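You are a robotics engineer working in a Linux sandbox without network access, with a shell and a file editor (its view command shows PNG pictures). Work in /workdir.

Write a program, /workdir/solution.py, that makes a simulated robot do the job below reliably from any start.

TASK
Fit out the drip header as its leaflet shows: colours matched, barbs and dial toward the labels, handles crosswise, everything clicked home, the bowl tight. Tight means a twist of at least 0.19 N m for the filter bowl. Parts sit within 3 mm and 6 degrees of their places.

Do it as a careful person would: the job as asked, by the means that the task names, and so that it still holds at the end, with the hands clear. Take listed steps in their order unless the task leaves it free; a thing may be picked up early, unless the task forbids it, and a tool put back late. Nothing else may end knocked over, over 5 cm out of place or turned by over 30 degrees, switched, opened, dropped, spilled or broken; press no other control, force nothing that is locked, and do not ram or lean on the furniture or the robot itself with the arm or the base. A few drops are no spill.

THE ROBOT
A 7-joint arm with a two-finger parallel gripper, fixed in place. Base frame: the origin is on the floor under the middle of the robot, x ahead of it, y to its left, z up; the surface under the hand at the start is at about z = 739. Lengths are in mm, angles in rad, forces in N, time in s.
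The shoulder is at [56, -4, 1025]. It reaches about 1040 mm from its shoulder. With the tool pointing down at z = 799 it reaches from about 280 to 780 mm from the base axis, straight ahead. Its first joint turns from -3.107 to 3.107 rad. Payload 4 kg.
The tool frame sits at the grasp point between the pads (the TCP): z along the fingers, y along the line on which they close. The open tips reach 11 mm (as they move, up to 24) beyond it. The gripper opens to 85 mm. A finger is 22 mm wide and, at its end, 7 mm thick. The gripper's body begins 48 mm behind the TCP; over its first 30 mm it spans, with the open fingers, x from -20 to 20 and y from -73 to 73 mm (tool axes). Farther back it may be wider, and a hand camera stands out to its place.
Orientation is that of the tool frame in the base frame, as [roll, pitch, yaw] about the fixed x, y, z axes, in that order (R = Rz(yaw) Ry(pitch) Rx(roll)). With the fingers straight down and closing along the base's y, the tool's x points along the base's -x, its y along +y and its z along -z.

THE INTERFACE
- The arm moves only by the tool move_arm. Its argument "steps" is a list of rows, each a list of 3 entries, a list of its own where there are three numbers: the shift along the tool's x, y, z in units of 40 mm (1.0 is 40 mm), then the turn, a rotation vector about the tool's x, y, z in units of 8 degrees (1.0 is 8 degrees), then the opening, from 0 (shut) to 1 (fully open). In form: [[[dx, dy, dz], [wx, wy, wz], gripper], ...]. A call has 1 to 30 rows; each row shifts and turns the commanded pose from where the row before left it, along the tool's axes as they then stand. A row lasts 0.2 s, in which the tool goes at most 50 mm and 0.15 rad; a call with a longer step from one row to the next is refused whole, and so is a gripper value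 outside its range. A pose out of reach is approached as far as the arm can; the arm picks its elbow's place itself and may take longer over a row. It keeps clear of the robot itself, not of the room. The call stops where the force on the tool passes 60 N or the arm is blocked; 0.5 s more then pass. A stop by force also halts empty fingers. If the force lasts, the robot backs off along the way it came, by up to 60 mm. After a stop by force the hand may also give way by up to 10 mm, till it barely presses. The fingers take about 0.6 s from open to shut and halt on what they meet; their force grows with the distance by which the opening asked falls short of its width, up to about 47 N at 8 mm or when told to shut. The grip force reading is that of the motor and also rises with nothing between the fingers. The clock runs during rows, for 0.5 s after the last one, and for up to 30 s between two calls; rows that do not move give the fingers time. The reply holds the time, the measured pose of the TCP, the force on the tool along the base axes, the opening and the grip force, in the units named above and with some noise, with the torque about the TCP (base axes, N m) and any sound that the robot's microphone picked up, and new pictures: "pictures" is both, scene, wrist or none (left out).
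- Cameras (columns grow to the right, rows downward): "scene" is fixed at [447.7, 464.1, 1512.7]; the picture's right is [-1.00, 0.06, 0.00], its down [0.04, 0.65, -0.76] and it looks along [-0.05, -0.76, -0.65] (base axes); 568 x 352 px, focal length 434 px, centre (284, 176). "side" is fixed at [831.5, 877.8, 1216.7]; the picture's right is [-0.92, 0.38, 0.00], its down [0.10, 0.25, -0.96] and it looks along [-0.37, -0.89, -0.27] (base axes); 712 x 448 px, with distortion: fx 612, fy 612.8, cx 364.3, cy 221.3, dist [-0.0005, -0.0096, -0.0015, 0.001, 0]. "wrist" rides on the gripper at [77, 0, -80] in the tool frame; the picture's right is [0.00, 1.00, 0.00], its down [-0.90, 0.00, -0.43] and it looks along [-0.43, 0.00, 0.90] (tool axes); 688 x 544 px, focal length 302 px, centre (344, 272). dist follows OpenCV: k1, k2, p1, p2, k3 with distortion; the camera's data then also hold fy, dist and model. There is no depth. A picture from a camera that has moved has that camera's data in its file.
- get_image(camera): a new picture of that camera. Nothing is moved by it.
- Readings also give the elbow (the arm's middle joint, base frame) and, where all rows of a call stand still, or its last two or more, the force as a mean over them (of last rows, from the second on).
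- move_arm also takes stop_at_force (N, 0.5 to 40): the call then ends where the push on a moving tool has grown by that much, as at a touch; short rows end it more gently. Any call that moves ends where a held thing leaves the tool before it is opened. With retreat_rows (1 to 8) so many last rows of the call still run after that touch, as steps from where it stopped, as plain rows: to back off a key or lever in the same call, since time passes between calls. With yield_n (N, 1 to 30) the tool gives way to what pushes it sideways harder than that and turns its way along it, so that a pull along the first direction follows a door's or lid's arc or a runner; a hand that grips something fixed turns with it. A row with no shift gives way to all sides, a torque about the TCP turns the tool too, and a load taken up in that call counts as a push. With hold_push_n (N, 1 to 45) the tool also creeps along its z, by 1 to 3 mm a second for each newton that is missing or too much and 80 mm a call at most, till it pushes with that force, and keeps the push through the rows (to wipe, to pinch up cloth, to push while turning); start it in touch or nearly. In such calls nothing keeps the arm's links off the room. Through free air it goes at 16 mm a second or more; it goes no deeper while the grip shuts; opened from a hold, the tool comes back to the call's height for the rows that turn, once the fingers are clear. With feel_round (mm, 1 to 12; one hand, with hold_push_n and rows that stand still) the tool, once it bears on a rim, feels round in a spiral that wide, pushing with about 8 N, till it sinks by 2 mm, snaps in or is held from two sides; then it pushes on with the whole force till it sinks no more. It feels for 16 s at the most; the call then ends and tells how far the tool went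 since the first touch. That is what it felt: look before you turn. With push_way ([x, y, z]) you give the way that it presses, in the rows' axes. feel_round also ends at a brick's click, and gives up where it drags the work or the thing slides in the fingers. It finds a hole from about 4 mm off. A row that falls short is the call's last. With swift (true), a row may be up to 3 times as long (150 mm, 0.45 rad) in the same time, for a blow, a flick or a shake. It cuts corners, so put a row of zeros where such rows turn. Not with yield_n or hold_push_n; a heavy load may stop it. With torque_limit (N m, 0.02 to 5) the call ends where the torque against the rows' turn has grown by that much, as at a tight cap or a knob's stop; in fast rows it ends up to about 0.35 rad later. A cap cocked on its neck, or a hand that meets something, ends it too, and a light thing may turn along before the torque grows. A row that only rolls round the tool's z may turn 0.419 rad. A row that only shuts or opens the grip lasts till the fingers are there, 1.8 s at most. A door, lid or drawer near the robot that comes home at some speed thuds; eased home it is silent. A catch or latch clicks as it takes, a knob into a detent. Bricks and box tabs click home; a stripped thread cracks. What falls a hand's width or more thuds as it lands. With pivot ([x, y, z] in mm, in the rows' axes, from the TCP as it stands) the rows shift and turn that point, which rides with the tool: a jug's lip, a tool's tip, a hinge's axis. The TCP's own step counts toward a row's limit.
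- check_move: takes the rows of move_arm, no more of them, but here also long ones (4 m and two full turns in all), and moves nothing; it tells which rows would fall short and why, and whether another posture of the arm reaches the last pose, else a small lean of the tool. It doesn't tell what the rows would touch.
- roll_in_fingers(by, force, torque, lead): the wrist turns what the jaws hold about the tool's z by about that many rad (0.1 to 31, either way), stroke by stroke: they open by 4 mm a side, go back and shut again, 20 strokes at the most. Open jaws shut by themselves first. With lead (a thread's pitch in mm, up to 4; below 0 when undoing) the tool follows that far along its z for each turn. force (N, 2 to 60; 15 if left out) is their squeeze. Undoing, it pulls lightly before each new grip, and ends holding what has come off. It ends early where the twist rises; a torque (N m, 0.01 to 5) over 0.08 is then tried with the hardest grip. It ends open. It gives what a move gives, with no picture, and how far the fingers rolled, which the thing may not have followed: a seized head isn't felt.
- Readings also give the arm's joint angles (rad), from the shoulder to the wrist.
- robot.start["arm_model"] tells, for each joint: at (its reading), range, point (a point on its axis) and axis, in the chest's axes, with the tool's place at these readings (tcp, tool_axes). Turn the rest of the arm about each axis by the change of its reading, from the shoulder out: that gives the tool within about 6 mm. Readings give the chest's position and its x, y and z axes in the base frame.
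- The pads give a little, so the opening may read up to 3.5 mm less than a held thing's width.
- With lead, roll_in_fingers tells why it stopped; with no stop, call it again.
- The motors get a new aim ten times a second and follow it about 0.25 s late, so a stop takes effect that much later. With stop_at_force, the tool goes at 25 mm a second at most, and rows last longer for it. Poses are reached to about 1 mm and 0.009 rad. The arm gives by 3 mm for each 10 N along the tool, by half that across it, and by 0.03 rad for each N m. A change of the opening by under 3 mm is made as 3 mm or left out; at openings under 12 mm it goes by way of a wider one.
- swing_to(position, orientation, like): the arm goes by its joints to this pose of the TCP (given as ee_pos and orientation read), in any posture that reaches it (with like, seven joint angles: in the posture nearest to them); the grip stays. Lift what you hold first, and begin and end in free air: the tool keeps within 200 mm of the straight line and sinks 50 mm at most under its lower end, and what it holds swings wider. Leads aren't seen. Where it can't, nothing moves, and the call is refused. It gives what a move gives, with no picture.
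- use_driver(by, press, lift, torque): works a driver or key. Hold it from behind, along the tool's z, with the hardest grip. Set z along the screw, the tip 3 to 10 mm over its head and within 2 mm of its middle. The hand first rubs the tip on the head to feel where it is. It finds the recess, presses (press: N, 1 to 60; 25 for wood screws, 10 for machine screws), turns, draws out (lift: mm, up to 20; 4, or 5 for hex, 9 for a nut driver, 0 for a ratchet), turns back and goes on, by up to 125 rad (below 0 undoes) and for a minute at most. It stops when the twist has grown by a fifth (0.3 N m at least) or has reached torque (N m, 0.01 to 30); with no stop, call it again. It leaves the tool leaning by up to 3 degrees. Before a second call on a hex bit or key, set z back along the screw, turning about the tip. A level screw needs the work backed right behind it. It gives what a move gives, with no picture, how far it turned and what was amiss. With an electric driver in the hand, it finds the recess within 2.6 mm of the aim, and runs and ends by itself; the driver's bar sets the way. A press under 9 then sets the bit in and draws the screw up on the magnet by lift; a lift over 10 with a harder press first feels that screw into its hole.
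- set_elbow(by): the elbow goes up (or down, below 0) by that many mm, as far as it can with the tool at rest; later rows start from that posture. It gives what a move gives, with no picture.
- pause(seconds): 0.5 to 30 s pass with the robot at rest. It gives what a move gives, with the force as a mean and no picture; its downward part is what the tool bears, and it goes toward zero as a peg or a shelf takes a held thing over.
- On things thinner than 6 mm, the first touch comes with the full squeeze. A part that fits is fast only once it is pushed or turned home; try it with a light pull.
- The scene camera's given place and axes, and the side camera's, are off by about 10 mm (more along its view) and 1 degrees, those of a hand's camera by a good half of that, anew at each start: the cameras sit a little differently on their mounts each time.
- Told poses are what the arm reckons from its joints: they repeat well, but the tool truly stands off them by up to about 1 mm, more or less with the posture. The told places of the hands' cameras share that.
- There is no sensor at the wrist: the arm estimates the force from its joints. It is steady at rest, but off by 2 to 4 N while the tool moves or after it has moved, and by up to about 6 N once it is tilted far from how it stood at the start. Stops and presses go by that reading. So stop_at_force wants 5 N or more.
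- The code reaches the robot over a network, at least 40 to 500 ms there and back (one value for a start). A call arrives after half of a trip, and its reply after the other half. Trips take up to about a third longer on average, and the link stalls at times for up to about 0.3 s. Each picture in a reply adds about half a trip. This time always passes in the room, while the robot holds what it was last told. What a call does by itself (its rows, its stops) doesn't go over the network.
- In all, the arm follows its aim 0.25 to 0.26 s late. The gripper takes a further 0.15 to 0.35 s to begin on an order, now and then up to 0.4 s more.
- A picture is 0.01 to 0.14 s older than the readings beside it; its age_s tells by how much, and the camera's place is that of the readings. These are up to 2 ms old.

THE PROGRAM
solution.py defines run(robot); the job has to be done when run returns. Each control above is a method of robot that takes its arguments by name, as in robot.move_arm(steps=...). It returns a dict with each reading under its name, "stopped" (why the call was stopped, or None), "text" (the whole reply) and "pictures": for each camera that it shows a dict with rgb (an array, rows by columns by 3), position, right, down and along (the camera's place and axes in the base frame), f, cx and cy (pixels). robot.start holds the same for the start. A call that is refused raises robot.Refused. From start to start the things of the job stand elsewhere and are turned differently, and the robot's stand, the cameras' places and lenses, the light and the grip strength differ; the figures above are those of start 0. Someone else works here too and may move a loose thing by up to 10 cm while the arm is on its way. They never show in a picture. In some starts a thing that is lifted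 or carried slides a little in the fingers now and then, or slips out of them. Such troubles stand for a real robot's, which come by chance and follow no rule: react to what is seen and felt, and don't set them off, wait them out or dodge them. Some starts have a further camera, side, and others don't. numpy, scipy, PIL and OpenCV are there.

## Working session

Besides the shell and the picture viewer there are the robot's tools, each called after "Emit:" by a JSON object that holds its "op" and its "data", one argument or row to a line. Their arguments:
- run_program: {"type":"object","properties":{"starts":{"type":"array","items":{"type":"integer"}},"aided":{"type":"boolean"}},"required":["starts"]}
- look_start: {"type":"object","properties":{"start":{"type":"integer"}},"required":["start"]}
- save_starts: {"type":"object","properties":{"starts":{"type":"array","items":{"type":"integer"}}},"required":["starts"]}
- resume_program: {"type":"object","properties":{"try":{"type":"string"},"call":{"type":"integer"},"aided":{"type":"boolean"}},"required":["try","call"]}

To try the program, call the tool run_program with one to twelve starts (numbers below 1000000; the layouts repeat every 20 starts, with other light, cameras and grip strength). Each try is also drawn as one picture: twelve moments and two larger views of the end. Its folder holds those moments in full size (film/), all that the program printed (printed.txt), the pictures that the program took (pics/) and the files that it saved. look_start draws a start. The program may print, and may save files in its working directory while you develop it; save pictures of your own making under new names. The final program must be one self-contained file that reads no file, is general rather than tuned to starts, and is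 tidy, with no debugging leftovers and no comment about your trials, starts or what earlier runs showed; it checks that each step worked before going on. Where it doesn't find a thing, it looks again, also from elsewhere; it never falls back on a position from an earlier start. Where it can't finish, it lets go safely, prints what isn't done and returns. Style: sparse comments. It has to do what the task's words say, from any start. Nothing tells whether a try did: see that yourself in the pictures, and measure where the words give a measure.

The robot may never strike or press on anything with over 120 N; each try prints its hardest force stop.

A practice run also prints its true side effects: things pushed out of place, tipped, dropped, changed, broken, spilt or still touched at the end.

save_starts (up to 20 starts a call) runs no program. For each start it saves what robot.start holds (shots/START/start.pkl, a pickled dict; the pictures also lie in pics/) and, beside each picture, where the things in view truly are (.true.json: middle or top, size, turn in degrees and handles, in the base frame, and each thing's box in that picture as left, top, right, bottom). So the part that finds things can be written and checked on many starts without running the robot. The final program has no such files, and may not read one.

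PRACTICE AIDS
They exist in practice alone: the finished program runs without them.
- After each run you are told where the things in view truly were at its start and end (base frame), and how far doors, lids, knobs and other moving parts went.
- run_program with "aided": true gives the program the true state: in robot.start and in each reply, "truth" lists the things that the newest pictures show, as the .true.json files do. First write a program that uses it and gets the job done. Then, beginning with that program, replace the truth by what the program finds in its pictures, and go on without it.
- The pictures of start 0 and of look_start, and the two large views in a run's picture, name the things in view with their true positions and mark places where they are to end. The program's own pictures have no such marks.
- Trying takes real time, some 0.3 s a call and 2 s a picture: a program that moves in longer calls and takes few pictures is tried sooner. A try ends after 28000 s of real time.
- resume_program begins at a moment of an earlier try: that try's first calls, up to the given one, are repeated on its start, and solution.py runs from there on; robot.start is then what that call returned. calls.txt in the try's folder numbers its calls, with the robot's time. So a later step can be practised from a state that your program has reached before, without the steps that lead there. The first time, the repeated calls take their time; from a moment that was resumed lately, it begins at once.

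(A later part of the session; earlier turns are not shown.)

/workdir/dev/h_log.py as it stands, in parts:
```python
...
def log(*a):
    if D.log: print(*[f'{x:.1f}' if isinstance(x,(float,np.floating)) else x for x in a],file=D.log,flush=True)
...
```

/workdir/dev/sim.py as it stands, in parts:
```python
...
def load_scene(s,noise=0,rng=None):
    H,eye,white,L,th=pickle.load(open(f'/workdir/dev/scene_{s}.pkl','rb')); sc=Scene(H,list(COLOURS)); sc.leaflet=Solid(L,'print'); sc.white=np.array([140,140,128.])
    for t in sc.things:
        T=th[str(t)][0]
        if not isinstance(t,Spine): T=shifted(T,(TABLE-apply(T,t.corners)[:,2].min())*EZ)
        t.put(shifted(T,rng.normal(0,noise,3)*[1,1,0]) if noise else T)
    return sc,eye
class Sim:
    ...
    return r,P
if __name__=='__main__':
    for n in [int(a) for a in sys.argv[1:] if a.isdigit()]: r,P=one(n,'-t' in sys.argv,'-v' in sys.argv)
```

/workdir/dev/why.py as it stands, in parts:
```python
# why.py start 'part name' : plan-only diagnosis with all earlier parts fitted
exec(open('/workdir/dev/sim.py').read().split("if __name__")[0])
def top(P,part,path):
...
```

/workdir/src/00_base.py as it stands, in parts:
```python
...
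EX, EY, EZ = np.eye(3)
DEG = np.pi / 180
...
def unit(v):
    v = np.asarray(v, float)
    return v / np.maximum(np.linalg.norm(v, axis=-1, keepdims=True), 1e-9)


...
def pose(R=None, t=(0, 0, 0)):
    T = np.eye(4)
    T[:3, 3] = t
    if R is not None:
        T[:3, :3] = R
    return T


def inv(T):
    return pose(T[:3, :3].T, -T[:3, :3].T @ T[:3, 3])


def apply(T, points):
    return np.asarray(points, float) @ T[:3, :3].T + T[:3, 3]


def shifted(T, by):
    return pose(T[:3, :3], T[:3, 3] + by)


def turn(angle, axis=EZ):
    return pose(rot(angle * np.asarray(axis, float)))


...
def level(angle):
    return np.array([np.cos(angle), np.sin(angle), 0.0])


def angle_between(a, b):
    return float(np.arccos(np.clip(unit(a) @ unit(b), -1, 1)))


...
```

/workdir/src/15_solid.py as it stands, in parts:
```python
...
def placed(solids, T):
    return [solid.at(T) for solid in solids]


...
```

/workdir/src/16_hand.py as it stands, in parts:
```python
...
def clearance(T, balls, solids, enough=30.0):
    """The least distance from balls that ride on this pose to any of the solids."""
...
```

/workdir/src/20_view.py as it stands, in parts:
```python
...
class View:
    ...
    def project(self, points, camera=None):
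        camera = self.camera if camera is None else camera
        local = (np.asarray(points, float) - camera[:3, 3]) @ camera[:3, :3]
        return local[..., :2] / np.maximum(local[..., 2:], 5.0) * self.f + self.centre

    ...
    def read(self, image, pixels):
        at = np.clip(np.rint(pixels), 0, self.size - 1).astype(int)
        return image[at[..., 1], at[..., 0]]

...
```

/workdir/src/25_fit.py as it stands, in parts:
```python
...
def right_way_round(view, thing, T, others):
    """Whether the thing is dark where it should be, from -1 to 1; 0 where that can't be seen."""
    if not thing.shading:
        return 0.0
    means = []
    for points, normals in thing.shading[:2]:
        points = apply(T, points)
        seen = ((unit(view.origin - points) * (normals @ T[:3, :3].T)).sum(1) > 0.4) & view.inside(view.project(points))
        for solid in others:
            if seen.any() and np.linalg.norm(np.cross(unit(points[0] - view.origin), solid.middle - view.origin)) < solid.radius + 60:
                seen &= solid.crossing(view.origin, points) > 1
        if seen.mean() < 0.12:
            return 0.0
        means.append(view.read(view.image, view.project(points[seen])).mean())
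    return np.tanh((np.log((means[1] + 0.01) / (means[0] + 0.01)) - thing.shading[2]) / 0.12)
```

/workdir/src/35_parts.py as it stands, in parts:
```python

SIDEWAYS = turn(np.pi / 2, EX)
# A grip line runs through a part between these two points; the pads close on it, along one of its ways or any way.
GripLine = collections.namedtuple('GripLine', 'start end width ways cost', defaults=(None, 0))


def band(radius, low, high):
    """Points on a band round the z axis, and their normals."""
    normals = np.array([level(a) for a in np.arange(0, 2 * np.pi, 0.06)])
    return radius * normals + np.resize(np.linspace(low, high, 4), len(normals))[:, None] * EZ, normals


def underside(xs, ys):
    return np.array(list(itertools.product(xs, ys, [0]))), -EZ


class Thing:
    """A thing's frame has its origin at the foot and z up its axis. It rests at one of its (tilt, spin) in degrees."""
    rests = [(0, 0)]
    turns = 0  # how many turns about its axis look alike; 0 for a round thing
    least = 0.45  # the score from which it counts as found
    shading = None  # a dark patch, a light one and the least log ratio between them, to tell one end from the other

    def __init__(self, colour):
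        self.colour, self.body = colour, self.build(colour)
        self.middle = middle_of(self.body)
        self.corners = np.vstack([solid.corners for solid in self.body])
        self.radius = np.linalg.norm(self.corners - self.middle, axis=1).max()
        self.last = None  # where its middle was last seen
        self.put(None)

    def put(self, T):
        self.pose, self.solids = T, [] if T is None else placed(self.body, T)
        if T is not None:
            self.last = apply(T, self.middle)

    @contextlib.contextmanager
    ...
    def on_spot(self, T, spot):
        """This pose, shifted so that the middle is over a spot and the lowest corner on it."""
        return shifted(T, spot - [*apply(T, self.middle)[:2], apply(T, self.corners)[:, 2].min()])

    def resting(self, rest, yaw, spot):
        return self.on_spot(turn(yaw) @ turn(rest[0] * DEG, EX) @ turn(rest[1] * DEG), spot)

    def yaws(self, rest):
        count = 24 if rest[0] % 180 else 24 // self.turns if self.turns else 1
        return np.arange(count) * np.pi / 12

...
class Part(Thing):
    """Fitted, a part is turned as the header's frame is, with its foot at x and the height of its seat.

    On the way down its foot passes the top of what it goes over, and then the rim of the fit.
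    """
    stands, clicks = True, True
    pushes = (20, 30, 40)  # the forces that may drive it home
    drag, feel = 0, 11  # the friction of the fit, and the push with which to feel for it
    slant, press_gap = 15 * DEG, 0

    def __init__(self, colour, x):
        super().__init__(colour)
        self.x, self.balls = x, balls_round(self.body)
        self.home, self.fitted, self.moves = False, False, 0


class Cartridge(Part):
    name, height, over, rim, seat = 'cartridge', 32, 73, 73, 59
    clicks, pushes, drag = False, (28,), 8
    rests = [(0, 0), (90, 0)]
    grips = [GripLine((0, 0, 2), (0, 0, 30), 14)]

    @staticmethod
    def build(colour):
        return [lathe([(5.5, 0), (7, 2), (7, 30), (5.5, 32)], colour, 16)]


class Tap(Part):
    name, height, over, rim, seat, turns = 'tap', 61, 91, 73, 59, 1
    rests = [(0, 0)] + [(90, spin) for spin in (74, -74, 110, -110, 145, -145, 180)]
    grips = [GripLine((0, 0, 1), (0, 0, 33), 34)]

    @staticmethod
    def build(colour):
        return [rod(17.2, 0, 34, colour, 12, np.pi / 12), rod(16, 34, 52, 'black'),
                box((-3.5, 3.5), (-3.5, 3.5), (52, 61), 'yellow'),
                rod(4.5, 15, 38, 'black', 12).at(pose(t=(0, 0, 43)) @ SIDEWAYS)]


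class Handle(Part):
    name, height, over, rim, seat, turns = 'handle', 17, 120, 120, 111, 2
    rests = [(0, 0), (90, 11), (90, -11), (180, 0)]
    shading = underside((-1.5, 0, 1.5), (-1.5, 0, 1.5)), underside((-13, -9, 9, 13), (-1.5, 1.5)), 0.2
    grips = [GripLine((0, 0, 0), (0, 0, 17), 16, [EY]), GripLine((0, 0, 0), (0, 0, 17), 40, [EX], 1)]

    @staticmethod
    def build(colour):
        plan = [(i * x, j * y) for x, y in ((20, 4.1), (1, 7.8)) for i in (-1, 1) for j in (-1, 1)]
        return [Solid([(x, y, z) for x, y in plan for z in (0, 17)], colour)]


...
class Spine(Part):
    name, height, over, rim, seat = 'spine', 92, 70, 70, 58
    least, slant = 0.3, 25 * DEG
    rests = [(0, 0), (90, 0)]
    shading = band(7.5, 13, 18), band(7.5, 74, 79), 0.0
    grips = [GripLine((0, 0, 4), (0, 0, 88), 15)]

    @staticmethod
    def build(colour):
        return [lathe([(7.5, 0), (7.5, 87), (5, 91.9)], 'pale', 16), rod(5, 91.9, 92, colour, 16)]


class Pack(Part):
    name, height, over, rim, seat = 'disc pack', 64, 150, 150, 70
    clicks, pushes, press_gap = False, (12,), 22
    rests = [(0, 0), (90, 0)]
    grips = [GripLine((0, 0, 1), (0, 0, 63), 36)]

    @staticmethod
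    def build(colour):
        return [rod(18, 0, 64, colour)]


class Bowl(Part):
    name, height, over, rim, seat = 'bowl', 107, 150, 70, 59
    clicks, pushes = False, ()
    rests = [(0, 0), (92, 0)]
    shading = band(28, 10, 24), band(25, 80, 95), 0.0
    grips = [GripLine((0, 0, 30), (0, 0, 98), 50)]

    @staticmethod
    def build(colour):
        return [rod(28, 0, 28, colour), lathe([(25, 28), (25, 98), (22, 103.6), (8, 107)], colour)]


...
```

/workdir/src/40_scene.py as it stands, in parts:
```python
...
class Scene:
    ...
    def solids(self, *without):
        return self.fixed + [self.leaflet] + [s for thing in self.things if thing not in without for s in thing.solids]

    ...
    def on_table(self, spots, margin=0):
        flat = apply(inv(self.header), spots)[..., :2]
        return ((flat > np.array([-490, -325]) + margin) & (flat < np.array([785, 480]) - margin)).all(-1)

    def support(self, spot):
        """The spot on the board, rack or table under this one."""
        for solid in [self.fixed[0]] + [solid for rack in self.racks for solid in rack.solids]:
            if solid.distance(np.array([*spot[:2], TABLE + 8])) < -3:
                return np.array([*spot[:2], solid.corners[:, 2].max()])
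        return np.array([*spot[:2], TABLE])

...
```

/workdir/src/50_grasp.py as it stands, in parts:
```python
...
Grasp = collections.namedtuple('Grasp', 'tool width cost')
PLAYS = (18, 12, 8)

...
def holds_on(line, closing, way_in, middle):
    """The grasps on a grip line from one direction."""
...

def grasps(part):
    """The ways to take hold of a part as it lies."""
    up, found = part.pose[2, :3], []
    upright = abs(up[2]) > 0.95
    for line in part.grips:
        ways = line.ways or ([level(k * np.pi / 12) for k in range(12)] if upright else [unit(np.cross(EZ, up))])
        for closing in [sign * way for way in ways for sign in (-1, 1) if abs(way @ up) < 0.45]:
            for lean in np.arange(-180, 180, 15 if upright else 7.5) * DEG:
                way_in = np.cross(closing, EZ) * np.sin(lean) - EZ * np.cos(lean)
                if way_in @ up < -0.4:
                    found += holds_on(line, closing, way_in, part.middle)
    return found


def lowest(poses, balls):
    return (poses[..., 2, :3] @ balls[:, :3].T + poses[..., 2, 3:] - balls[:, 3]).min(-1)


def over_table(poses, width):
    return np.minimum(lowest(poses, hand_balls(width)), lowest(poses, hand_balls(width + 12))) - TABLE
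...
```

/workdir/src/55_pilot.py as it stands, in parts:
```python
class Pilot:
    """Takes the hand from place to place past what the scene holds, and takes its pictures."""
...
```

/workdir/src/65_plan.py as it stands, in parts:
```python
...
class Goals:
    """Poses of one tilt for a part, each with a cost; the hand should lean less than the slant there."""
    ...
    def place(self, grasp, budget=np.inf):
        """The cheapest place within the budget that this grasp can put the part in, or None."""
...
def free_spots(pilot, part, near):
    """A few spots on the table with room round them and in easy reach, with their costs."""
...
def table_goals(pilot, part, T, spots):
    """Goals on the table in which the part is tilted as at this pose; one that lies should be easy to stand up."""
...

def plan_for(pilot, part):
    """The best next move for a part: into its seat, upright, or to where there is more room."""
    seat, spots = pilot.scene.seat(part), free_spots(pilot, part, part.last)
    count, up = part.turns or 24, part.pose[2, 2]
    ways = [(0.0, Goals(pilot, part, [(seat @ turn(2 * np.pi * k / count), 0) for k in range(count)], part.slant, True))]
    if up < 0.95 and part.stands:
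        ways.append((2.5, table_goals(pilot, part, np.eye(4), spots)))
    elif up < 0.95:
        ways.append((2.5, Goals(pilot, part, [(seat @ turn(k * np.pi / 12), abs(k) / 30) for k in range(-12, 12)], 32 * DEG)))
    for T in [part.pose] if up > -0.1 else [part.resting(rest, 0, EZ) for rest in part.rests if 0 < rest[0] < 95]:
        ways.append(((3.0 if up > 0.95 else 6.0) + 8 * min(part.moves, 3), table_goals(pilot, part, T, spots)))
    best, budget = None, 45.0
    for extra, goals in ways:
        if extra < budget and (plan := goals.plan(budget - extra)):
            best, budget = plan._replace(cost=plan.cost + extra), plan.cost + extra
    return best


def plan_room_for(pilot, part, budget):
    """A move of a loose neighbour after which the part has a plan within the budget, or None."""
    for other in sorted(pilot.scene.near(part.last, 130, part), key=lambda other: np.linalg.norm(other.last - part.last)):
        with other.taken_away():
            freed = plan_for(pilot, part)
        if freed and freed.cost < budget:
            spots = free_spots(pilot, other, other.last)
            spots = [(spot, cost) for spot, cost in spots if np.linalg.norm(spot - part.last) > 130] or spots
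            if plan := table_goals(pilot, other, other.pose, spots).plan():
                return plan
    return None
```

View /tmp/m.png

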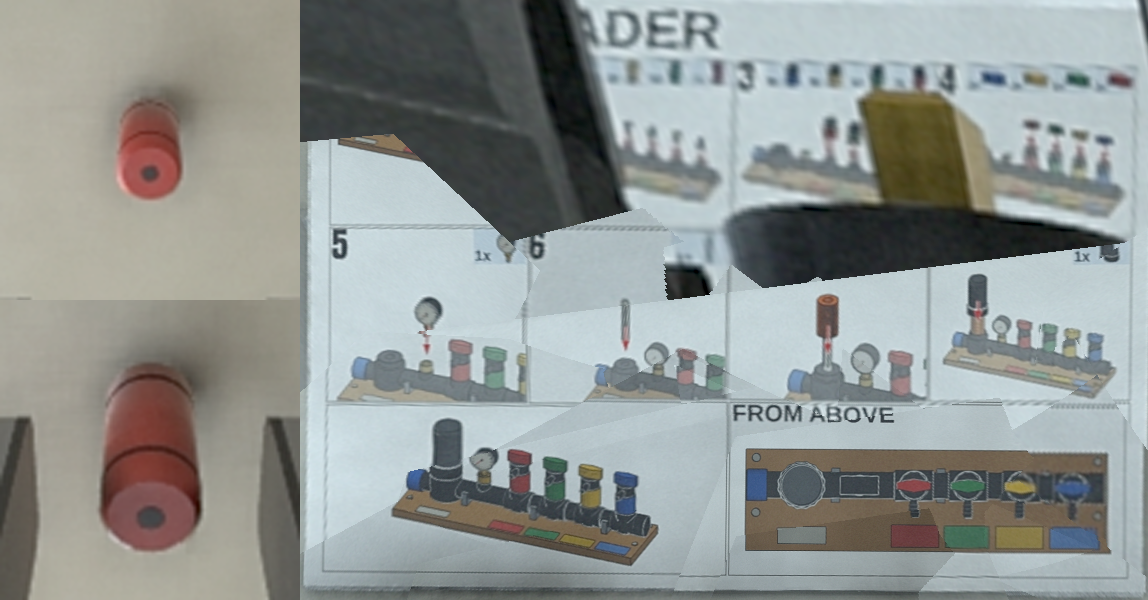

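```bash
cd /workdir && cp -r src src_v2
python3 - <<'E'
import re
def sub(f,a,b,n=1):
    s=open(f).read(); assert s.count(a)>=1,(f,a); open(f,'w').write(s.replace(a,b) if n==0 else s.replace(a,b,n))
f='src/35_parts.py'
sub(f,'''GripLine = collections.namedtuple('GripLine', 'start end width ways cost', defaults=(None, 0))
''','''GripLine = collections.namedtuple('GripLine', 'start end width ways cost', defaults=(None, 0))
# Two patches of a thing that tell one end from the other: the percentile of brightness to compare, and its least log ratio.
Shading = collections.namedtuple('Shading', 'dark light percentile ratio')
''')
sub(f,'''    shading = None  # a dark patch, a light one and the least log ratio between them, to tell one end from the other
''','''    shading = None
''')
sub(f,'''        self.put(None)

    def put(self, T):
        self.pose, self.solids = T, [] if T is None else placed(self.body, T)
        if T is not None:
            self.last = apply(T, self.middle)
''','''        self.put(None, GLIMPSED)

    def put(self, T, lead=None):
        self.pose, self.solids = T, [] if T is None else placed(self.body, T)
        self.lead = self.lead if lead is None else lead
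        if T is not None:
            self.last = apply(T, self.middle)
''')
sub(f,'''SIDEWAYS = turn(np.pi / 2, EX)
''','''SIDEWAYS = turn(np.pi / 2, EX)
# The lead in score that a thing's known pose has over any other that a single view suggests.
GLIMPSED, EXPECTED, STUDIED = 0.0, 0.08, 0.3
''')
sub(f,'''    def yaws(self, rest):
''','''    def settled(self, T):
        """This pose, tipped over to the nearest rest."""
        count, up = self.turns or 180, T[2, :3]
        ups = [(turn(tilt * DEG, EX) @ turn(spin * DEG + 2 * np.pi * k / count))[2, :3]
               for tilt, spin in self.rests for k in range(count)]
        nearest = max(ups, key=lambda other: other @ up)
        return T @ turn(angle_between(nearest, up), unit(np.cross(nearest, up)))

    def attitudes(self):
        """Poses that are turned every which way."""
        spins = np.arange(8 // self.turns if self.turns else 1) * np.pi / 4
        return [turn(yaw) @ turn(tilt, EX) @ turn(spin) for tilt in np.arange(9) * np.pi / 8 for spin in spins
                for yaw in np.linspace(0, 2 * np.pi, int(15 * np.sin(tilt)) + 1, endpoint=False)]

    def yaws(self, rest):
''')
sub(f,'''    slant, press_gap = 15 * DEG, 0
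''','''    slant, press_gap = 15 * DEG, 0
    flats, end_face = 24, 0  # the sides on which pads may close, and the radius of ends that it can be taken by
''')
sub(f,'''    clicks, pushes, drag = False, (28,), 8
''','''    clicks, pushes, drag, end_face = False, (28,), 8, 7
''')
sub(f,'''    name, height, over, rim, seat, turns = 'tap', 61, 91, 73, 59, 1
''','''    name, height, over, rim, seat, turns, flats = 'tap', 61, 91, 73, 59, 1, 12
''')
sub(f,"shading = underside((-1.5, 0, 1.5), (-1.5, 0, 1.5)), underside((-13, -9, 9, 13), (-1.5, 1.5)), 0.2","shading = Shading(underside((-1.5, 0, 1.5), (-1.5, 0, 1.5)), underside((-13, -9, 9, 13), (-1.5, 1.5)), 50, 0.2)")
sub(f,"shading = band(7.5, 13, 18), band(7.5, 74, 79), 0.0","shading = Shading(band(7.5, 24, 30), band(7.5, 10, 16), 12, 0.2)")
sub(f,"shading = band(28, 10, 24), band(25, 80, 95), 0.0","shading = Shading(band(28, 10, 24), band(25, 80, 95), 50, 0.0)")
sub(f,"    clicks, pushes, press_gap = False, (12,), 22\n","    clicks, pushes, press_gap, end_face = False, (12,), 22, 14\n")
f='src/25_fit.py'
sub(f,'''    means = []
    for points, normals in thing.shading[:2]:''','''    levels = []
    for points, normals in (thing.shading.dark, thing.shading.light):''')
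sub(f,'''        means.append(view.read(view.image, view.project(points[seen])).mean())
    return np.tanh((np.log((means[1] + 0.01) / (means[0] + 0.01)) - thing.shading[2]) / 0.12)''','''        levels.append(np.percentile(view.read(view.image, view.project(points[seen])).mean(1), thing.shading.percentile))
    return np.tanh((np.log((levels[1] + 0.01) / (levels[0] + 0.01)) - thing.shading.ratio) / 0.12)''')
f='src/50_grasp.py'
sub(f,"PLAYS = (18, 12, 8)","PLAYS = (18, 12, 8, 5)")
s=open(f).read(); a=s.index('def grasps(part)'); b=s.index('def lowest')
s=s[:a]+'''def grasps(part):
    """The ways to take hold of a part as it lies."""
    up, found = part.pose[2, :3], []
    upright, across = abs(up[2]) > 0.95, unit(np.cross(EZ, up))
    lines, round_about = list(part.grips), [level(2 * np.pi * k / part.flats) for k in range(part.flats // 2)]
    if part.end_face and not upright:
        lines.append(GripLine(part.middle - part.end_face * across, part.middle + part.end_face * across, part.height, [EZ], 2))
    for line in lines:
        along = unit(np.subtract(line.end, line.start))
        ways = line.ways or (round_about if upright else [across])
        for closing in [sign * way for way in ways for sign in (-1, 1) if abs(way @ up) < 0.6]:
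            for lean in np.arange(-180, 180, 15 if upright else 7.5) * DEG:
                way_in = np.cross(closing, along) * np.sin(lean) - along * np.cos(lean)
                if way_in @ up < -0.4:
                    found += holds_on(line, closing, way_in, part.middle)
    return found


'''+s[b:]
open(f,'w').write(s)
f='src/65_plan.py'
s=open(f).read(); a=s.index('def plan_for('); b=s.index('    best, budget = None, 45.0')
s=s[:a]+'''def plan_for(pilot, part):
    """The best next move for a part: into its seat, upright, or to where there is more room."""
    seat, spots = pilot.scene.seat(part), free_spots(pilot, part, part.last)
    count, up, weary, ways = part.turns or 24, part.pose[2, 2], 8 * min(part.moves, 3), []
    if up > 0.95 or not isinstance(part, Tap):
        ways.append((0.0, Goals(pilot, part, [(seat @ turn(2 * np.pi * k / count), 0) for k in range(count)], part.slant, True)))
    if up < 0.95 and part.stands:
        ways.append((2.5, table_goals(pilot, part, np.eye(4), spots)))
    elif up < 0.95:
        ways.append((2.5, Goals(pilot, part, [(seat @ turn(k * np.pi / 12), abs(k) / 30) for k in range(-12, 12)], 32 * DEG)))
    if up < -0.3:
        ways += [(3.0, table_goals(pilot, part, part.resting(rest, 0, EZ), spots)) for rest in part.rests if 80 < rest[0] < 95]
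    ways.append(((3.0 if up > 0.95 else 6.0) + weary, table_goals(pilot, part, part.settled(part.pose), spots)))
'''+s[b:]
s=s.replace("table_goals(pilot, other, other.pose, spots)","table_goals(pilot, other, other.settled(other.pose), spots)")
open(f,'w').write(s)
E
cat > dev/mc.py <<'E'
# mc.py seed count : Monte Carlo of dropped parts against the planner
exec(open('/workdir/dev/sim.py').read().split("if __name__")[0])
LAY=[0,5,6,10,13,14,21,22,23,24,27,28,29,30,31,32,35,36,37,38,39]
def dense(p):
    pts=[]
    for s in p.body:
        c=s.corners; i=np.random.default_rng(0).integers(len(c),size=(150,2)); t=np.linspace(0,1,150)[:,None]; pts+=[c,c[i[:,0]]*t+c[i[:,1]]*(1-t)]
    pts=np.vstack(pts); return np.column_stack([pts,np.zeros(len(pts))])
def case(seed):
    rng=np.random.default_rng(seed); n=LAY[rng.integers(len(LAY))]
    r=Sim(n); P=Pilot(r); P.scene,P.eye=load_scene(n); sc=P.scene
    k=rng.choice(16,p=np.array([1]*12+[3,1,1,2])/19)
    for p in sc.parts[:k]: p.put(sc.seat(p)); p.fitted=True
    p=sc.parts[k]; a,b=p.last,sc.seat(p)[:3,3]; B=dense(p); sol=sc.solids(p)
    def ok(T): return sc.on_table(apply(T,p.middle),10) and clearance(shifted(T,.3*EZ),B,sol,2)>0
    while True:
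        spot=a+(b-a)*rng.uniform(0,1)+rng.normal(0,55,3)
        rests=p.rests[1:] if rng.random()<.85 and not isinstance(p,(Gauge,Handle)) else p.rests[:2] if isinstance(p,Gauge) and rng.random()<.7 else p.rests
        if isinstance(p,(Spine,Bowl)): rests=p.rests[1:]
        rest=rests[rng.integers(len(rests))]; T=p.resting(rest,rng.uniform(0,6.3),sc.support(spot))
        if ok(T): break
    if not p.turns and rest[0] and rng.random()<.5:
        d=np.cross(EZ,T[:3,2])*rng.choice([-2,2])
        for i in range(int(rng.uniform(10,60))):
            N=p.on_spot(T,sc.support(apply(T,p.middle)+d))
            if not ok(N) or N[2,3]>T[2,3]+1: break
            T=N
    p.put(T); return n,P,p
def chain(P,p):
    steps=[]
    for i in range(7):
        pl=plan_for(P,p)
        if not pl or pl.cost>14: pl=plan_room_for(P,p,pl.cost-5 if pl else 25) or pl
        if not pl: return steps+['NONE']
        steps.append(f'{"" if pl.part is p else "o"}{"F" if pl.final else "s"}{pl.cost:.0f}w{pl.grasp.width}')
        if pl.final: return steps
        pl.part.put(pl.place.goal); pl.part.moves+=1
    return steps+['LONG']
if __name__=='__main__':
    seeds=range(int(sys.argv[1]),int(sys.argv[1])+int(sys.argv[2])) if len(sys.argv)==3 else map(int,sys.argv[2:])
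    for seed in seeds:
        n,P,p=case(seed); d=f'{seed} L{n} {p} hdr{apply(inv(P.scene.header),p.last).round()} r{np.hypot(*(p.last-P.model.shoulder)[:2]):.0f} up{p.pose[2,2]:.1f}'; t=time.process_time()
        print(d,*chain(P,p),f'cpu{time.process_time()-t:.0f}',flush=True)
E
export OMP_NUM_THREADS=1; (timeout 560 python3 dev/mc.py 0 300 > /tmp/mc0.txt 2>&1 &) ; timeout 560 python3 dev/mc.py 1000 300 > /tmp/mc1.txt 2>&1; cat /tmp/mc0.txt /tmp/mc1.txt | wc -l; cat /tmp/mc0.txt /tmp/mc1.txt | grep -E 'NONE|LONG|Error'
```

```text
599
0 L36 green tap hdr[498.  82.  17.] r715 up0.0 s7w34 s15w34 s23w34 s31w34 s31w34 s31w34 s31w34 LONG cpu2
2 L36 green tap hdr[308.  67.  17.] r645 up0.0 s12w34 s15w34 s23w34 s31w34 s31w34 s31w34 s31w34 LONG cpu2
3 L36 red tap hdr[ 48. 148.  17.] r737 up0.0 s7w34 s15w34 s23w34 s31w34 s31w34 s31w34 s31w34 LONG cpu4
4 L32 green handle hdr[293.  33.  24.] r554 up-1.0 NONE cpu0
7 L38 bowl hdr[-219.  128.   27.] r814 up-0.0 NONE cpu0
11 L6 green handle hdr[111. -94.   9.] r370 up-1.0 NONE cpu0
14 L10 yellow tap hdr[258.  95.  17.] r621 up0.0 s7w34 s15w34 s23w34 s31w34 s31w34 s31w34 s31w34 LONG cpu9
16 L28 red handle hdr[526.  90.   8.] r689 up0.0 NONE cpu0
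20 L37 red handle hdr[338.  68.   8.] r529 up0.0 NONE cpu0
21 L21 blue handle hdr[401.  95.   9.] r603 up-1.0 s7w16 s15w16 s23w16 s31w16 s31w16 s31w16 s31w16 LONG cpu2
27 L0 green tap hdr[ 646. -127.   17.] r588 up0.0 s7w34 s15w34 s23w34 s31w34 s31w34 s31w34 s31w34 LONG cpu3
29 L38 green handle hdr[290.  38.  24.] r496 up1.0 NONE cpu0
33 L37 yellow handle hdr[323. 104.   8.] r563 up-1.0 s8w16 s15w16 s23w16 s31w16 s31w16 s31w16 s31w16 LONG cpu4
35 L6 red handle hdr[415.  99.   8.] r592 up0.0 NONE cpu0
36 L23 blue tap hdr[279. -41.  32.] r544 up0.0 NONE cpu1
39 L39 yellow handle hdr[600. 104.   8.] r658 up0.0 NONE cpu0
42 L5 red handle hdr[221. 126.   9.] r646 up-1.0 s7w16 s15w16 s23w16 s31w16 s31w16 s31w16 s31w16 LONG cpu2
45 L38 yellow handle hdr[384. -64.   8.] r392 up-1.0 s8w40 s15w16 s23w16 s31w16 s31w16 s31w16 s31w16 LONG cpu2
48 L6 blue handle hdr[460. 104.   8.] r615 up0.0 NONE cpu0
49 L0 blue handle hdr[436.  21.   8.] r588 up0.0 NONE cpu0
52 L39 yellow handle hdr[396.  79.   8.] r552 up0.0 NONE cpu0
54 L21 green handle hdr[ 85. -28.  23.] r429 up0.0 NONE cpu0
57 L5 red handle hdr[130.  61.   8.] r586 up0.0 NONE cpu1
62 L24 gauge hdr[ 97. -49.  37.] r407 up-0.6 s8w22 s15w22 s23w22 s31w22 s31w22 s31w22 s31w22 LONG cpu3
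64 L27 green handle hdr[516. -20.   9.] r588 up-1.0 s9w40 s15w16 s23w16 s31w16 s31w16 s31w16 s31w16 LONG cpu4
65 L10 green handle hdr[588.  97.   9.] r552 up-1.0 s7w16 s15w16 s23w16 s31w16 s31w16 s31w16 s31w16 LONG cpu4
69 L5 yellow handle hdr[404.  56.   8.] r608 up0.0 NONE cpu0
71 L38 yellow handle hdr[282. -41.  23.] r419 up0.0 NONE cpu0
72 L39 red cartridge hdr[313. -27.  22.] r431 up0.0 NONE cpu1
74 L13 green handle hdr[374. -88.   8.] r421 up-1.0 s9w16 s15w16 s23w16 s31w16 s31w16 s31w16 s31w16 LONG cpu3
77 L5 yellow handle hdr[536.  93.   9.] r696 up-1.0 s7w16 s15w16 s23w16 s31w16 s31w16 s31w16 s31w16 LONG cpu1
85 L31 red handle hdr[547. -46.  28.] r574 up-1.0 s8w16 s15w16 s23w16 s31w16 s31w16 s31w16 s31w16 LONG cpu2
88 L27 gauge hdr[258.  64.  22.] r586 up-0.6 NONE cpu1
93 L39 yellow handle hdr[401. 130.   8.] r602 up-1.0 s7w16 s15w16 s23w16 s31w16 s31w16 s31w16 s31w16 LONG cpu2
97 L6 red handle hdr[193. 135.   9.] r588 up-1.0 os3w40 s7w16 s15w16 s23w16 s31w16 s31w16 s31w16 LONG cpu2
99 L39 yellow handle hdr[512. 124.   8.] r634 up0.0 NONE cpu0
100 L35 blue handle hdr[335. -55.  24.] r407 up-1.0 s10w40 s15w16 s23w16 s31w16 s31w16 s31w16 s31w16 LONG cpu2
101 L21 yellow tap hdr[265.  63.  17.] r529 up0.0 NONE cpu0
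104 L31 gauge hdr[ 71. -41.  26.] r481 up0.0 NONE cpu0
107 L6 green handle hdr[290. 169.   8.] r629 up0.0 NONE cpu0
110 L29 green handle hdr[ 381. -162.    9.] r450 up-1.0 s7w16 s15w16 s23w16 s31w16 s31w16 s31w16 s31w16 LONG cpu1
115 L30 blue handle hdr[464.  17.   8.] r477 up0.0 NONE cpu0
121 L14 green tap hdr[ 224. -130.   17.] r391 up0.0 s7w34 s15w34 s23w34 s31w34 s31w34 s31w34 s31w34 LONG cpu6
125 L24 green handle hdr[ 268. -153.    9.] r322 up-1.0 s7w16 s15w16 s23w16 s31w16 s31w16 s31w16 s31w16 LONG cpu4
128 L31 red handle hdr[414. -67.  27.] r486 up0.0 NONE cpu0
129 L28 red tap hdr[151.  92.  17.] r547 up0.0 s7w34 s15w34 s23w34 s31w34 s31w34 s31w34 s31w34 LONG cpu2
131 L24 blue handle hdr[346. -42.  24.] r455 up-1.0 s11w16 s15w16 s23w16 s31w16 s31w16 s31w16 s31w16 LONG cpu2
133 L27 green handle hdr[437.  66.   8.] r630 up0.0 NONE cpu0
134 L35 green handle hdr[ 354. -127.    9.] r343 up-1.0 s7w16 s15w16 s23w16 s31w16 s31w16 s31w16 s31w16 LONG cpu2
137 L27 green tap hdr[509.   3.  17.] r604 up0.0 s8w34 s15w34 s23w34 s31w34 s31w34 s31w34 s31w34 LONG cpu4
139 L24 yellow handle hdr[ 180. -172.    8.] r282 up0.0 NONE cpu0
140 L30 blue handle hdr[506. 114.   8.] r569 up0.0 NONE cpu0
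145 L28 green tap hdr[315. 141.  17.] r631 up0.0 s7w34 s15w34 s23w34 s31w34 s31w34 s31w34 s31w34 LONG cpu3
153 L31 yellow handle hdr[524. 111.   9.] r695 up-1.0 s7w16 s15w16 s23w16 s31w16 s31w16 s31w16 s31w16 LONG cpu2
155 L6 spine hdr[-121.  -75.    8.] r497 up0.0 NONE cpu0
158 L23 gauge hdr[86. 78. 22.] r652 up-0.6 s9w22 s15w22 s23w22 s31w22 s31w22 s31w22 s31w22 LONG cpu2
159 L37 yellow handle hdr[210. 105.   8.] r560 up-1.0 s7w16 s15w16 s23w16 s31w16 s31w16 s31w16 s31w16 LONG cpu3
160 L5 blue handle hdr[ 365. -113.    8.] r437 up0.0 NONE cpu0
162 L28 red tap hdr[150. -44.  32.] r412 up0.0 NONE cpu1
163 L24 red cartridge hdr[376.  15.   7.] r519 up0.0 NONE cpu1
165 L29 yellow handle hdr[224. -55.  23.] r479 up0.0 NONE cpu0
175 L32 yellow handle hdr[192. 172.   9.] r676 up-1.0 s7w16 s15w16 s23w16 s31w16 s31w16 s31w16 s31w16 LONG cpu1
177 L31 green tap hdr[471. 125.  17.] r684 up0.0 s7w34 s15w34 s23w34 s31w34 s31w34 s31w34 s31w34 LONG cpu2
181 L31 blue handle hdr[ 277. -173.    9.] r340 up-1.0 s7w16 s15w16 s23w16 s31w16 s31w16 s31w16 s31w16 LONG cpu1
184 L22 blue handle hdr[302. -51.  24.] r491 up1.0 NONE cpu1
192 L36 blue handle hdr[ 158. -248.    8.] r327 up0.0 NONE cpu0
197 L38 gauge hdr[  98. -238.   22.] r332 up-0.6 s7w22 s15w22 s23w22 s31w22 s31w22 s31w22 s31w22 LONG cpu2
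199 L23 blue handle hdr[ 437. -131.    8.] r521 up0.0 NONE cpu0
201 L21 yellow handle hdr[259.  81.   9.] r545 up-1.0 s7w16 s15w16 s23w16 s31w16 s31w16 s31w16 s31w16 LONG cpu1
202 L10 red handle hdr[404.  62.   9.] r535 up-1.0 s7w16 s15w16 s23w16 s31w16 s31w16 s31w16 s31w16 LONG cpu5
203 L21 yellow tap hdr[287. 120.  17.] r589 up0.0 s7w34 s15w34 s23w34 s31w34 s31w34 s31w34 s31w34 LONG cpu2
206 L28 blue tap hdr[425. 124.  17.] r662 up0.0 s8w34 s15w34 s23w34 s31w34 s31w34 s31w34 s31w34 LONG cpu3
207 L6 green handle hdr[251. -29.  23.] r427 up0.0 NONE cpu0
209 L31 blue handle hdr[297. -41.  23.] r473 up0.0 NONE cpu0
212 L0 green tap hdr[ 490. -159.   17.] r458 up0.0 s7w34 s15w34 s23w34 s31w34 s31w34 s31w34 s31w34 LONG cpu3
223 L22 blue tap hdr[454.  22.  17.] r618 up0.0 s7w34 s15w34 s23w34 s31w34 s31w34 s31w34 s31w34 LONG cpu2
225 L37 red handle hdr[142. -51.  23.] r417 up0.0 NONE cpu0
227 L23 green handle hdr[483. 176.   8.] r815 up0.0 NONE cpu0
230 L29 green handle hdr[ 196. -205.    8.] r326 up0.0 NONE cpu0
232 L30 gauge hdr[208. -60.  26.] r520 up0.0 NONE cpu0
234 L24 red handle hdr[273. 195.   9.] r659 up-1.0 s7w16 s15w16 s23w16 s31w16 s31w16 s31w16 s31w16 LONG cpu1
236 L28 green tap hdr[229. 132.  17.] r599 up0.0 s7w34 s15w34 s23w34 s31w34 s31w34 s31w34 s31w34 LONG cpu2
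240 L37 red cartridge hdr[186. -33.  22.] r425 up0.0 NONE cpu1
245 L39 red handle hdr[ 282. -203.    8.] r252 up0.0 NONE cpu0
247 L21 gauge hdr[-126.  -93.   22.] r453 up-0.6 s7w22 s15w22 s23w22 s31w22 s31w22 s31w22 s31w22 LONG cpu2
250 L23 gauge hdr[-241. -124.   11.] r599 up0.0 NONE cpu0
252 L36 green handle hdr[ 101. -251.    9.] r337 up-1.0 s7w16 s15w16 s23w16 s31w16 s31w16 s31w16 s31w16 LONG cpu3
254 L21 green handle hdr[309. -52.  23.] r432 up0.0 NONE cpu0
255 L10 green handle hdr[236. -40.  24.] r519 up-1.0 NONE cpu1
259 L13 yellow handle hdr[344. -44.  23.] r461 up0.0 NONE cpu0
261 L27 yellow handle hdr[270. -43.  23.] r482 up0.0 NONE cpu0
264 L6 green handle hdr[187.  81.   8.] r534 up0.0 NONE cpu0
266 L23 red handle hdr[372. -23.   8.] r588 up0.0 NONE cpu0
268 L31 green handle hdr[221. -45.  24.] r459 up-1.0 NONE cpu1
269 L38 red handle hdr[303.  81.   8.] r538 up-1.0 s7w16 s15w16 s23w16 s31w16 s31w16 s31w16 s31w16 LONG cpu4
272 L6 yellow tap hdr[ 315. -145.   17.] r329 up0.0 s7w34 s15w34 s23w34 s31w34 s31w34 s31w34 s31w34 LONG cpu2
280 L23 gauge hdr[-358.    6.   11.] r774 up0.0 NONE cpu0
283 L6 yellow tap hdr[254. -70.  32.] r387 up0.0 s7w34 s15w34 s23w34 s31w34 s31w34 s31w34 s31w34 LONG cpu2
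285 L32 red tap hdr[497.  67.  17.] r667 up0.0 NONE cpu1
288 L13 yellow tap hdr[234. -96.  17.] r412 up0.0 NONE cpu1
291 L5 green handle hdr[339.  94.   8.] r628 up0.0 NONE cpu0
292 L39 gauge hdr[-92. -75.  22.] r510 up-0.6 s7w22 s15w22 s23w22 s31w22 s31w22 s31w22 s31w22 LONG cpu2
294 L6 yellow handle hdr[176.  31.  24.] r485 up1.0 NONE cpu0
296 L5 green handle hdr[423.  12.   8.] r575 up0.0 NONE cpu0
298 L27 blue handle hdr[415.  21.   8.] r580 up0.0 NONE cpu0
1000 L13 blue handle hdr[223. 148.   8.] r656 up0.0 NONE cpu0
1002 L29 yellow tap hdr[686. 101.  17.] r848 up0.0 NONE cpu0
1004 L32 yellow cartridge hdr[177. -89.   7.] r415 up0.0 NONE cpu1
1006 L27 blue handle hdr[259. 108.   8.] r631 up0.0 NONE cpu0
1010 L31 yellow handle hdr[254. -53.  24.] r454 up1.0 NONE cpu1
1014 L29 blue handle hdr[223. 105.   8.] r636 up0.0 NONE cpu0
1015 L28 blue handle hdr[ 239. -122.    8.] r358 up0.0 NONE cpu0
1018 L37 red handle hdr[435.  52.   8.] r539 up0.0 NONE cpu0
1020 L36 green tap hdr[538.  74.  17.] r724 up0.0 s7w34 s15w34 s23w34 s31w34 s31w34 s31w34 s31w34 LONG cpu2
1021 L10 green cartridge hdr[200. -90.   7.] r504 up0.0 NONE cpu1
1024 L28 red tap hdr[224.  63.  17.] r530 up0.0 NONE cpu1
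1025 L32 blue handle hdr[498.  85.   9.] r683 up-1.0 s7w16 s15w16 s23w16 s31w16 s31w16 s31w16 s31w16 LONG cpu1
1028 L29 blue tap hdr[369. 145.  17.] r715 up0.0 s7w34 s15w34 s23w34 s31w34 s31w34 s31w34 s31w34 LONG cpu2
1032 L23 red tap hdr[370.  75.  17.] r680 up0.0 s8w34 s15w34 s23w34 s31w34 s31w34 s31w34 s31w34 LONG cpu2
1038 L24 green cartridge hdr[214.  54.   7.] r510 up0.0 NONE cpu1
1039 L27 green handle hdr[444.  41.   9.] r609 up-1.0 s7w16 s15w16 s23w16 s31w16 s31w16 s31w16 s31w16 LONG cpu3
1041 L37 blue tap hdr[470.  81.  17.] r579 up0.0 s7w34 s15w34 s23w34 s31w34 s31w34 s31w34 s31w34 LONG cpu4
1045 L31 green tap hdr[289.  68.  17.] r579 up0.0 s9w34 s15w34 s23w34 s31w34 s31w34 s31w34 s31w34 LONG cpu3
1047 L6 red handle hdr[265.  71.   8.] r528 up0.0 NONE cpu1
1049 L38 yellow handle hdr[302. -72.  24.] r386 up-1.0 s8w16 s15w16 s23w16 s31w16 s31w16 s31w16 s31w16 LONG cpu2
1052 L30 green handle hdr[431.  41.   8.] r508 up0.0 NONE cpu0
1057 L36 green handle hdr[ 200. -169.    8.] r402 up0.0 NONE cpu1
1061 L39 yellow handle hdr[550.  37.   8.] r575 up0.0 NONE cpu0
1063 L23 spine hdr[111. -46.  22.] r528 up0.0 NONE cpu1
1064 L36 red handle hdr[631. -58.   8.] r665 up0.0 NONE cpu0
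1074 L28 yellow tap hdr[212. -66.  32.] r402 up0.0 NONE cpu4
1076 L24 red tap hdr[156.  85.  17.] r537 up0.0 s7w34 s15w34 s23w34 s31w34 s31w34 s31w34 s31w34 LONG cpu6
1078 L37 yellow cartridge hdr[331. 268.   7.] r727 up0.0 NONE cpu0
1082 L29 yellow tap hdr[598. 109.  17.] r798 up0.0 NONE cpu0
1085 L28 red handle hdr[229. -72.  24.] r402 up-1.0 s8w16 s15w16 s23w16 s31w16 s31w16 s31w16 s31w16 LONG cpu2
1088 L6 red cartridge hdr[175. -36.  22.] r418 up0.0 NONE cpu1
1093 L37 yellow handle hdr[354. 147.   8.] r610 up0.0 NONE cpu0
1105 L39 yellow handle hdr[425. 117.   8.] r597 up0.0 NONE cpu0
1107 L35 green handle hdr[ 484. -221.    8.] r330 up0.0 NONE cpu0
1108 L37 blue handle hdr[468. -15.   8.] r490 up0.0 NONE cpu0
1109 L29 red tap hdr[553. 139.  17.] r795 up0.0 NONE cpu0
1110 L32 yellow handle hdr[135.  71.   9.] r574 up-1.0 s8w40 s15w16 s23w16 s31w16 s31w16 s31w16 s31w16 LONG cpu2
1111 L36 gauge hdr[-147.  -38.   11.] r640 up0.0 NONE cpu1
1114 L10 spine hdr[-109.   13.    8.] r807 up0.0 NONE cpu0
1116 L13 blue handle hdr[157. 111.   8.] r631 up0.0 NONE cpu0
1119 L37 gauge hdr[27. 58. 22.] r558 up-0.6 s8w22 s15w22 s23w22 s31w22 s31w22 s31w22 s31w22 LONG cpu3
1120 L30 blue handle hdr[296.  59.   8.] r571 up0.0 NONE cpu0
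1121 L13 gauge hdr[  61. -103.   11.] r466 up0.0 NONE cpu0
1122 L35 red handle hdr[ 13. -73.  24.] r447 up-1.0 s8w16 s15w16 s23w16 s31w16 s31w16 s31w16 s31w16 LONG cpu2
1126 L14 gauge hdr[ 56. -44.  26.] r500 up0.0 NONE cpu0
1127 L6 yellow handle hdr[311. 105.   9.] r569 up-1.0 s7w16 s15w16 s23w16 s31w16 s31w16 s31w16 s31w16 LONG cpu2
1128 L29 red handle hdr[ 355. -172.    9.] r426 up-1.0 s8w40 s15w16 s23w16 s31w16 s31w16 s31w16 s31w16 LONG cpu4
1129 L36 gauge hdr[ 18. -47.  26.] r557 up0.0 NONE cpu0
1135 L37 yellow handle hdr[202. 134.   8.] r590 up0.0 NONE cpu0
1137 L36 spine hdr[-75.  -8.   8.] r630 up0.0 NONE cpu0
1138 L23 blue handle hdr[ 337. -119.    8.] r487 up-1.0 s7w16 s15w16 s23w16 s31w16 s31w16 s31w16 s31w16 LONG cpu1
1144 L24 yellow tap hdr[513. 172.  17.] r722 up0.0 s7w34 s15w34 s23w34 s31w34 s31w34 s31w34 s31w34 LONG cpu3
1148 L0 green handle hdr[147. 122.   9.] r645 up-1.0 s7w16 s15w16 s23w16 s31w16 s31w16 s31w16 s31w16 LONG cpu1
1150 L38 blue handle hdr[264. -49.  23.] r415 up0.0 NONE cpu0
1160 L22 green handle hdr[375. -59.   9.] r510 up-1.0 NONE cpu1
1161 L22 gauge hdr[-19. -72.  37.] r482 up-0.6 s7w22 s15w22 s23w22 s31w22 s31w22 s31w22 s31w22 LONG cpu2
1164 L14 blue handle hdr[332. -48.  23.] r489 up0.0 NONE cpu0
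1167 L24 yellow tap hdr[345. 170.  17.] r652 up0.0 s7w34 s15w34 s23w34 s31w34 s31w34 s31w34 s31w34 LONG cpu5
1168 L22 yellow handle hdr[ 194. -148.    8.] r374 up0.0 NONE cpu0
1171 L38 blue handle hdr[373.  89.   8.] r544 up0.0 NONE cpu0
1173 L13 green handle hdr[ 509. -102.    8.] r452 up0.0 NONE cpu0
1174 L31 blue handle hdr[382.  66.   8.] r598 up0.0 NONE cpu0
1179 L24 green handle hdr[ 196. -238.    8.] r219 up0.0 NONE cpu0
1181 L35 gauge hdr[23. 98. 23.] r596 up-0.6 s7w22 s15w22 s23w22 s31w22 s31w22 s31w22 s31w22 LONG cpu2
1182 L27 yellow tap hdr[346. 161.  17.] r696 up0.0 s7w34 s15w34 s23w34 s31w34 s31w34 s31w34 s31w34 LONG cpu5
1187 L6 green tap hdr[468.  25.  17.] r548 up0.0 s7w34 s15w34 s23w34 s31w34 s31w34 s31w34 s31w34 LONG cpu4
1197 L0 red cartridge hdr[486. -21.   7.] r571 up0.0 NONE cpu1
1202 L31 yellow tap hdr[ 769. -117.   17.] r687 up0.0 NONE cpu0
1203 L39 blue handle hdr[ 366. -182.    8.] r296 up-1.0 s7w16 s15w16 s23w16 s31w16 s31w16 s31w16 s31w16 LONG cpu1
1204 L31 yellow cartridge hdr[218. -26.  22.] r479 up0.0 NONE cpu1
1210 L10 yellow tap hdr[385.  92.  17.] r570 up0.0 NONE cpu1
1212 L5 gauge hdr[  72. -105.   11.] r437 up0.0 NONE cpu0
1217 L24 blue handle hdr[ 462. -149.    8.] r435 up0.0 NONE cpu0
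1219 L38 red handle hdr[ 124. -102.    8.] r419 up0.0 NONE cpu0
1226 L0 gauge hdr[ 87. -63.  37.] r474 up-0.6 s7w22 s15w22 s23w22 s31w22 s31w22 s31w22 s31w22 LONG cpu2
1230 L23 blue handle hdr[ 388. -152.    8.] r478 up0.0 NONE cpu0
1231 L23 green cartridge hdr[337.  55.   7.] r651 up0.0 NONE cpu1
1233 L13 blue handle hdr[337. -53.  23.] r452 up0.0 NONE cpu0
1234 L39 blue tap hdr[382.  90.  17.] r559 up0.0 s7w34 s15w34 s23w34 s31w34 s31w34 s31w34 s31w34 LONG cpu3
1237 L39 gauge hdr[-98. -56.  22.] r528 up-0.6 s7w22 s15w22 s23w22 s31w22 s31w22 s31w22 s31w22 LONG cpu2
1239 L36 blue handle hdr[339.  61.   8.] r646 up0.0 NONE cpu0
1244 L21 green handle hdr[ 168. -140.    9.] r313 up-1.0 s8w16 s15w16 s23w16 s31w16 s31w16 s31w16 s31w16 LONG cpu1
1246 L36 yellow handle hdr[354. -42.  23.] r548 up0.0 NONE cpu0
1248 L31 blue handle hdr[ 300. -171.    9.] r348 up-1.0 s7w16 s15w16 s23w16 s31w16 s31w16 s31w16 s31w16 LONG cpu1
1254 L28 red handle hdr[168.  77.   8.] r534 up0.0 NONE cpu0
1257 L6 blue cartridge hdr[277.  27.  31.] r487 up1.0 NONE cpu7
1258 L0 red tap hdr[ 41. -41.  32.] r508 up0.0 NONE cpu0
1263 L29 green handle hdr[ 342. -107.    8.] r474 up0.0 NONE cpu0
1266 L32 green tap hdr[517.  10.  17.] r630 up0.0 s7w34 s15w34 s23w34 s31w34 s31w34 s31w34 s31w34 LONG cpu3
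1270 L10 spine hdr[-226.  -94.    8.] r855 up0.0 NONE cpu0
1271 L22 yellow handle hdr[279. -47.  24.] r489 up-1.0 NONE cpu0
1273 L37 gauge hdr[  29. -116.   22.] r403 up-0.6 s7w22 s15w22 s23w22 s31w22 s31w22 s31w22 s31w22 LONG cpu2
1274 L13 green handle hdr[ 373. -130.    8.] r380 up0.0 NONE cpu0
1277 L32 gauge hdr[ 32. 144.  23.] r658 up-0.6 s7w22 s15w22 s23w22 s31w22 s31w22 s31w22 s31w22 LONG cpu2
1285 L5 green handle hdr[496. -70.  27.] r535 up0.0 NONE cpu0
1290 L29 red handle hdr[426. -41.  28.] r575 up-1.0 s8w16 s15w16 s23w16 s31w16 s31w16 s31w16 s31w16 LONG cpu4
1291 L21 yellow handle hdr[330.  70.   8.] r553 up0.0 NONE cpu0
1293 L23 red tap hdr[345.  64.  16.] r662 up0.0 NONE cpu0
1294 L10 blue handle hdr[610.  29.   9.] r486 up-1.0 s7w16 s15w16 s23w16 s31w16 s31w16 s31w16 s31w16 LONG cpu2
1295 L6 green handle hdr[200.  97.   8.] r551 up0.0 NONE cpu1
1297 L21 blue handle hdr[619.  20.   8.] r666 up0.0 NONE cpu0
1298 L31 red tap hdr[208. -52.  32.] r452 up0.0 s8w34 s15w34 s23w34 s31w34 s31w34 s31w34 s31w34 LONG cpu7
```

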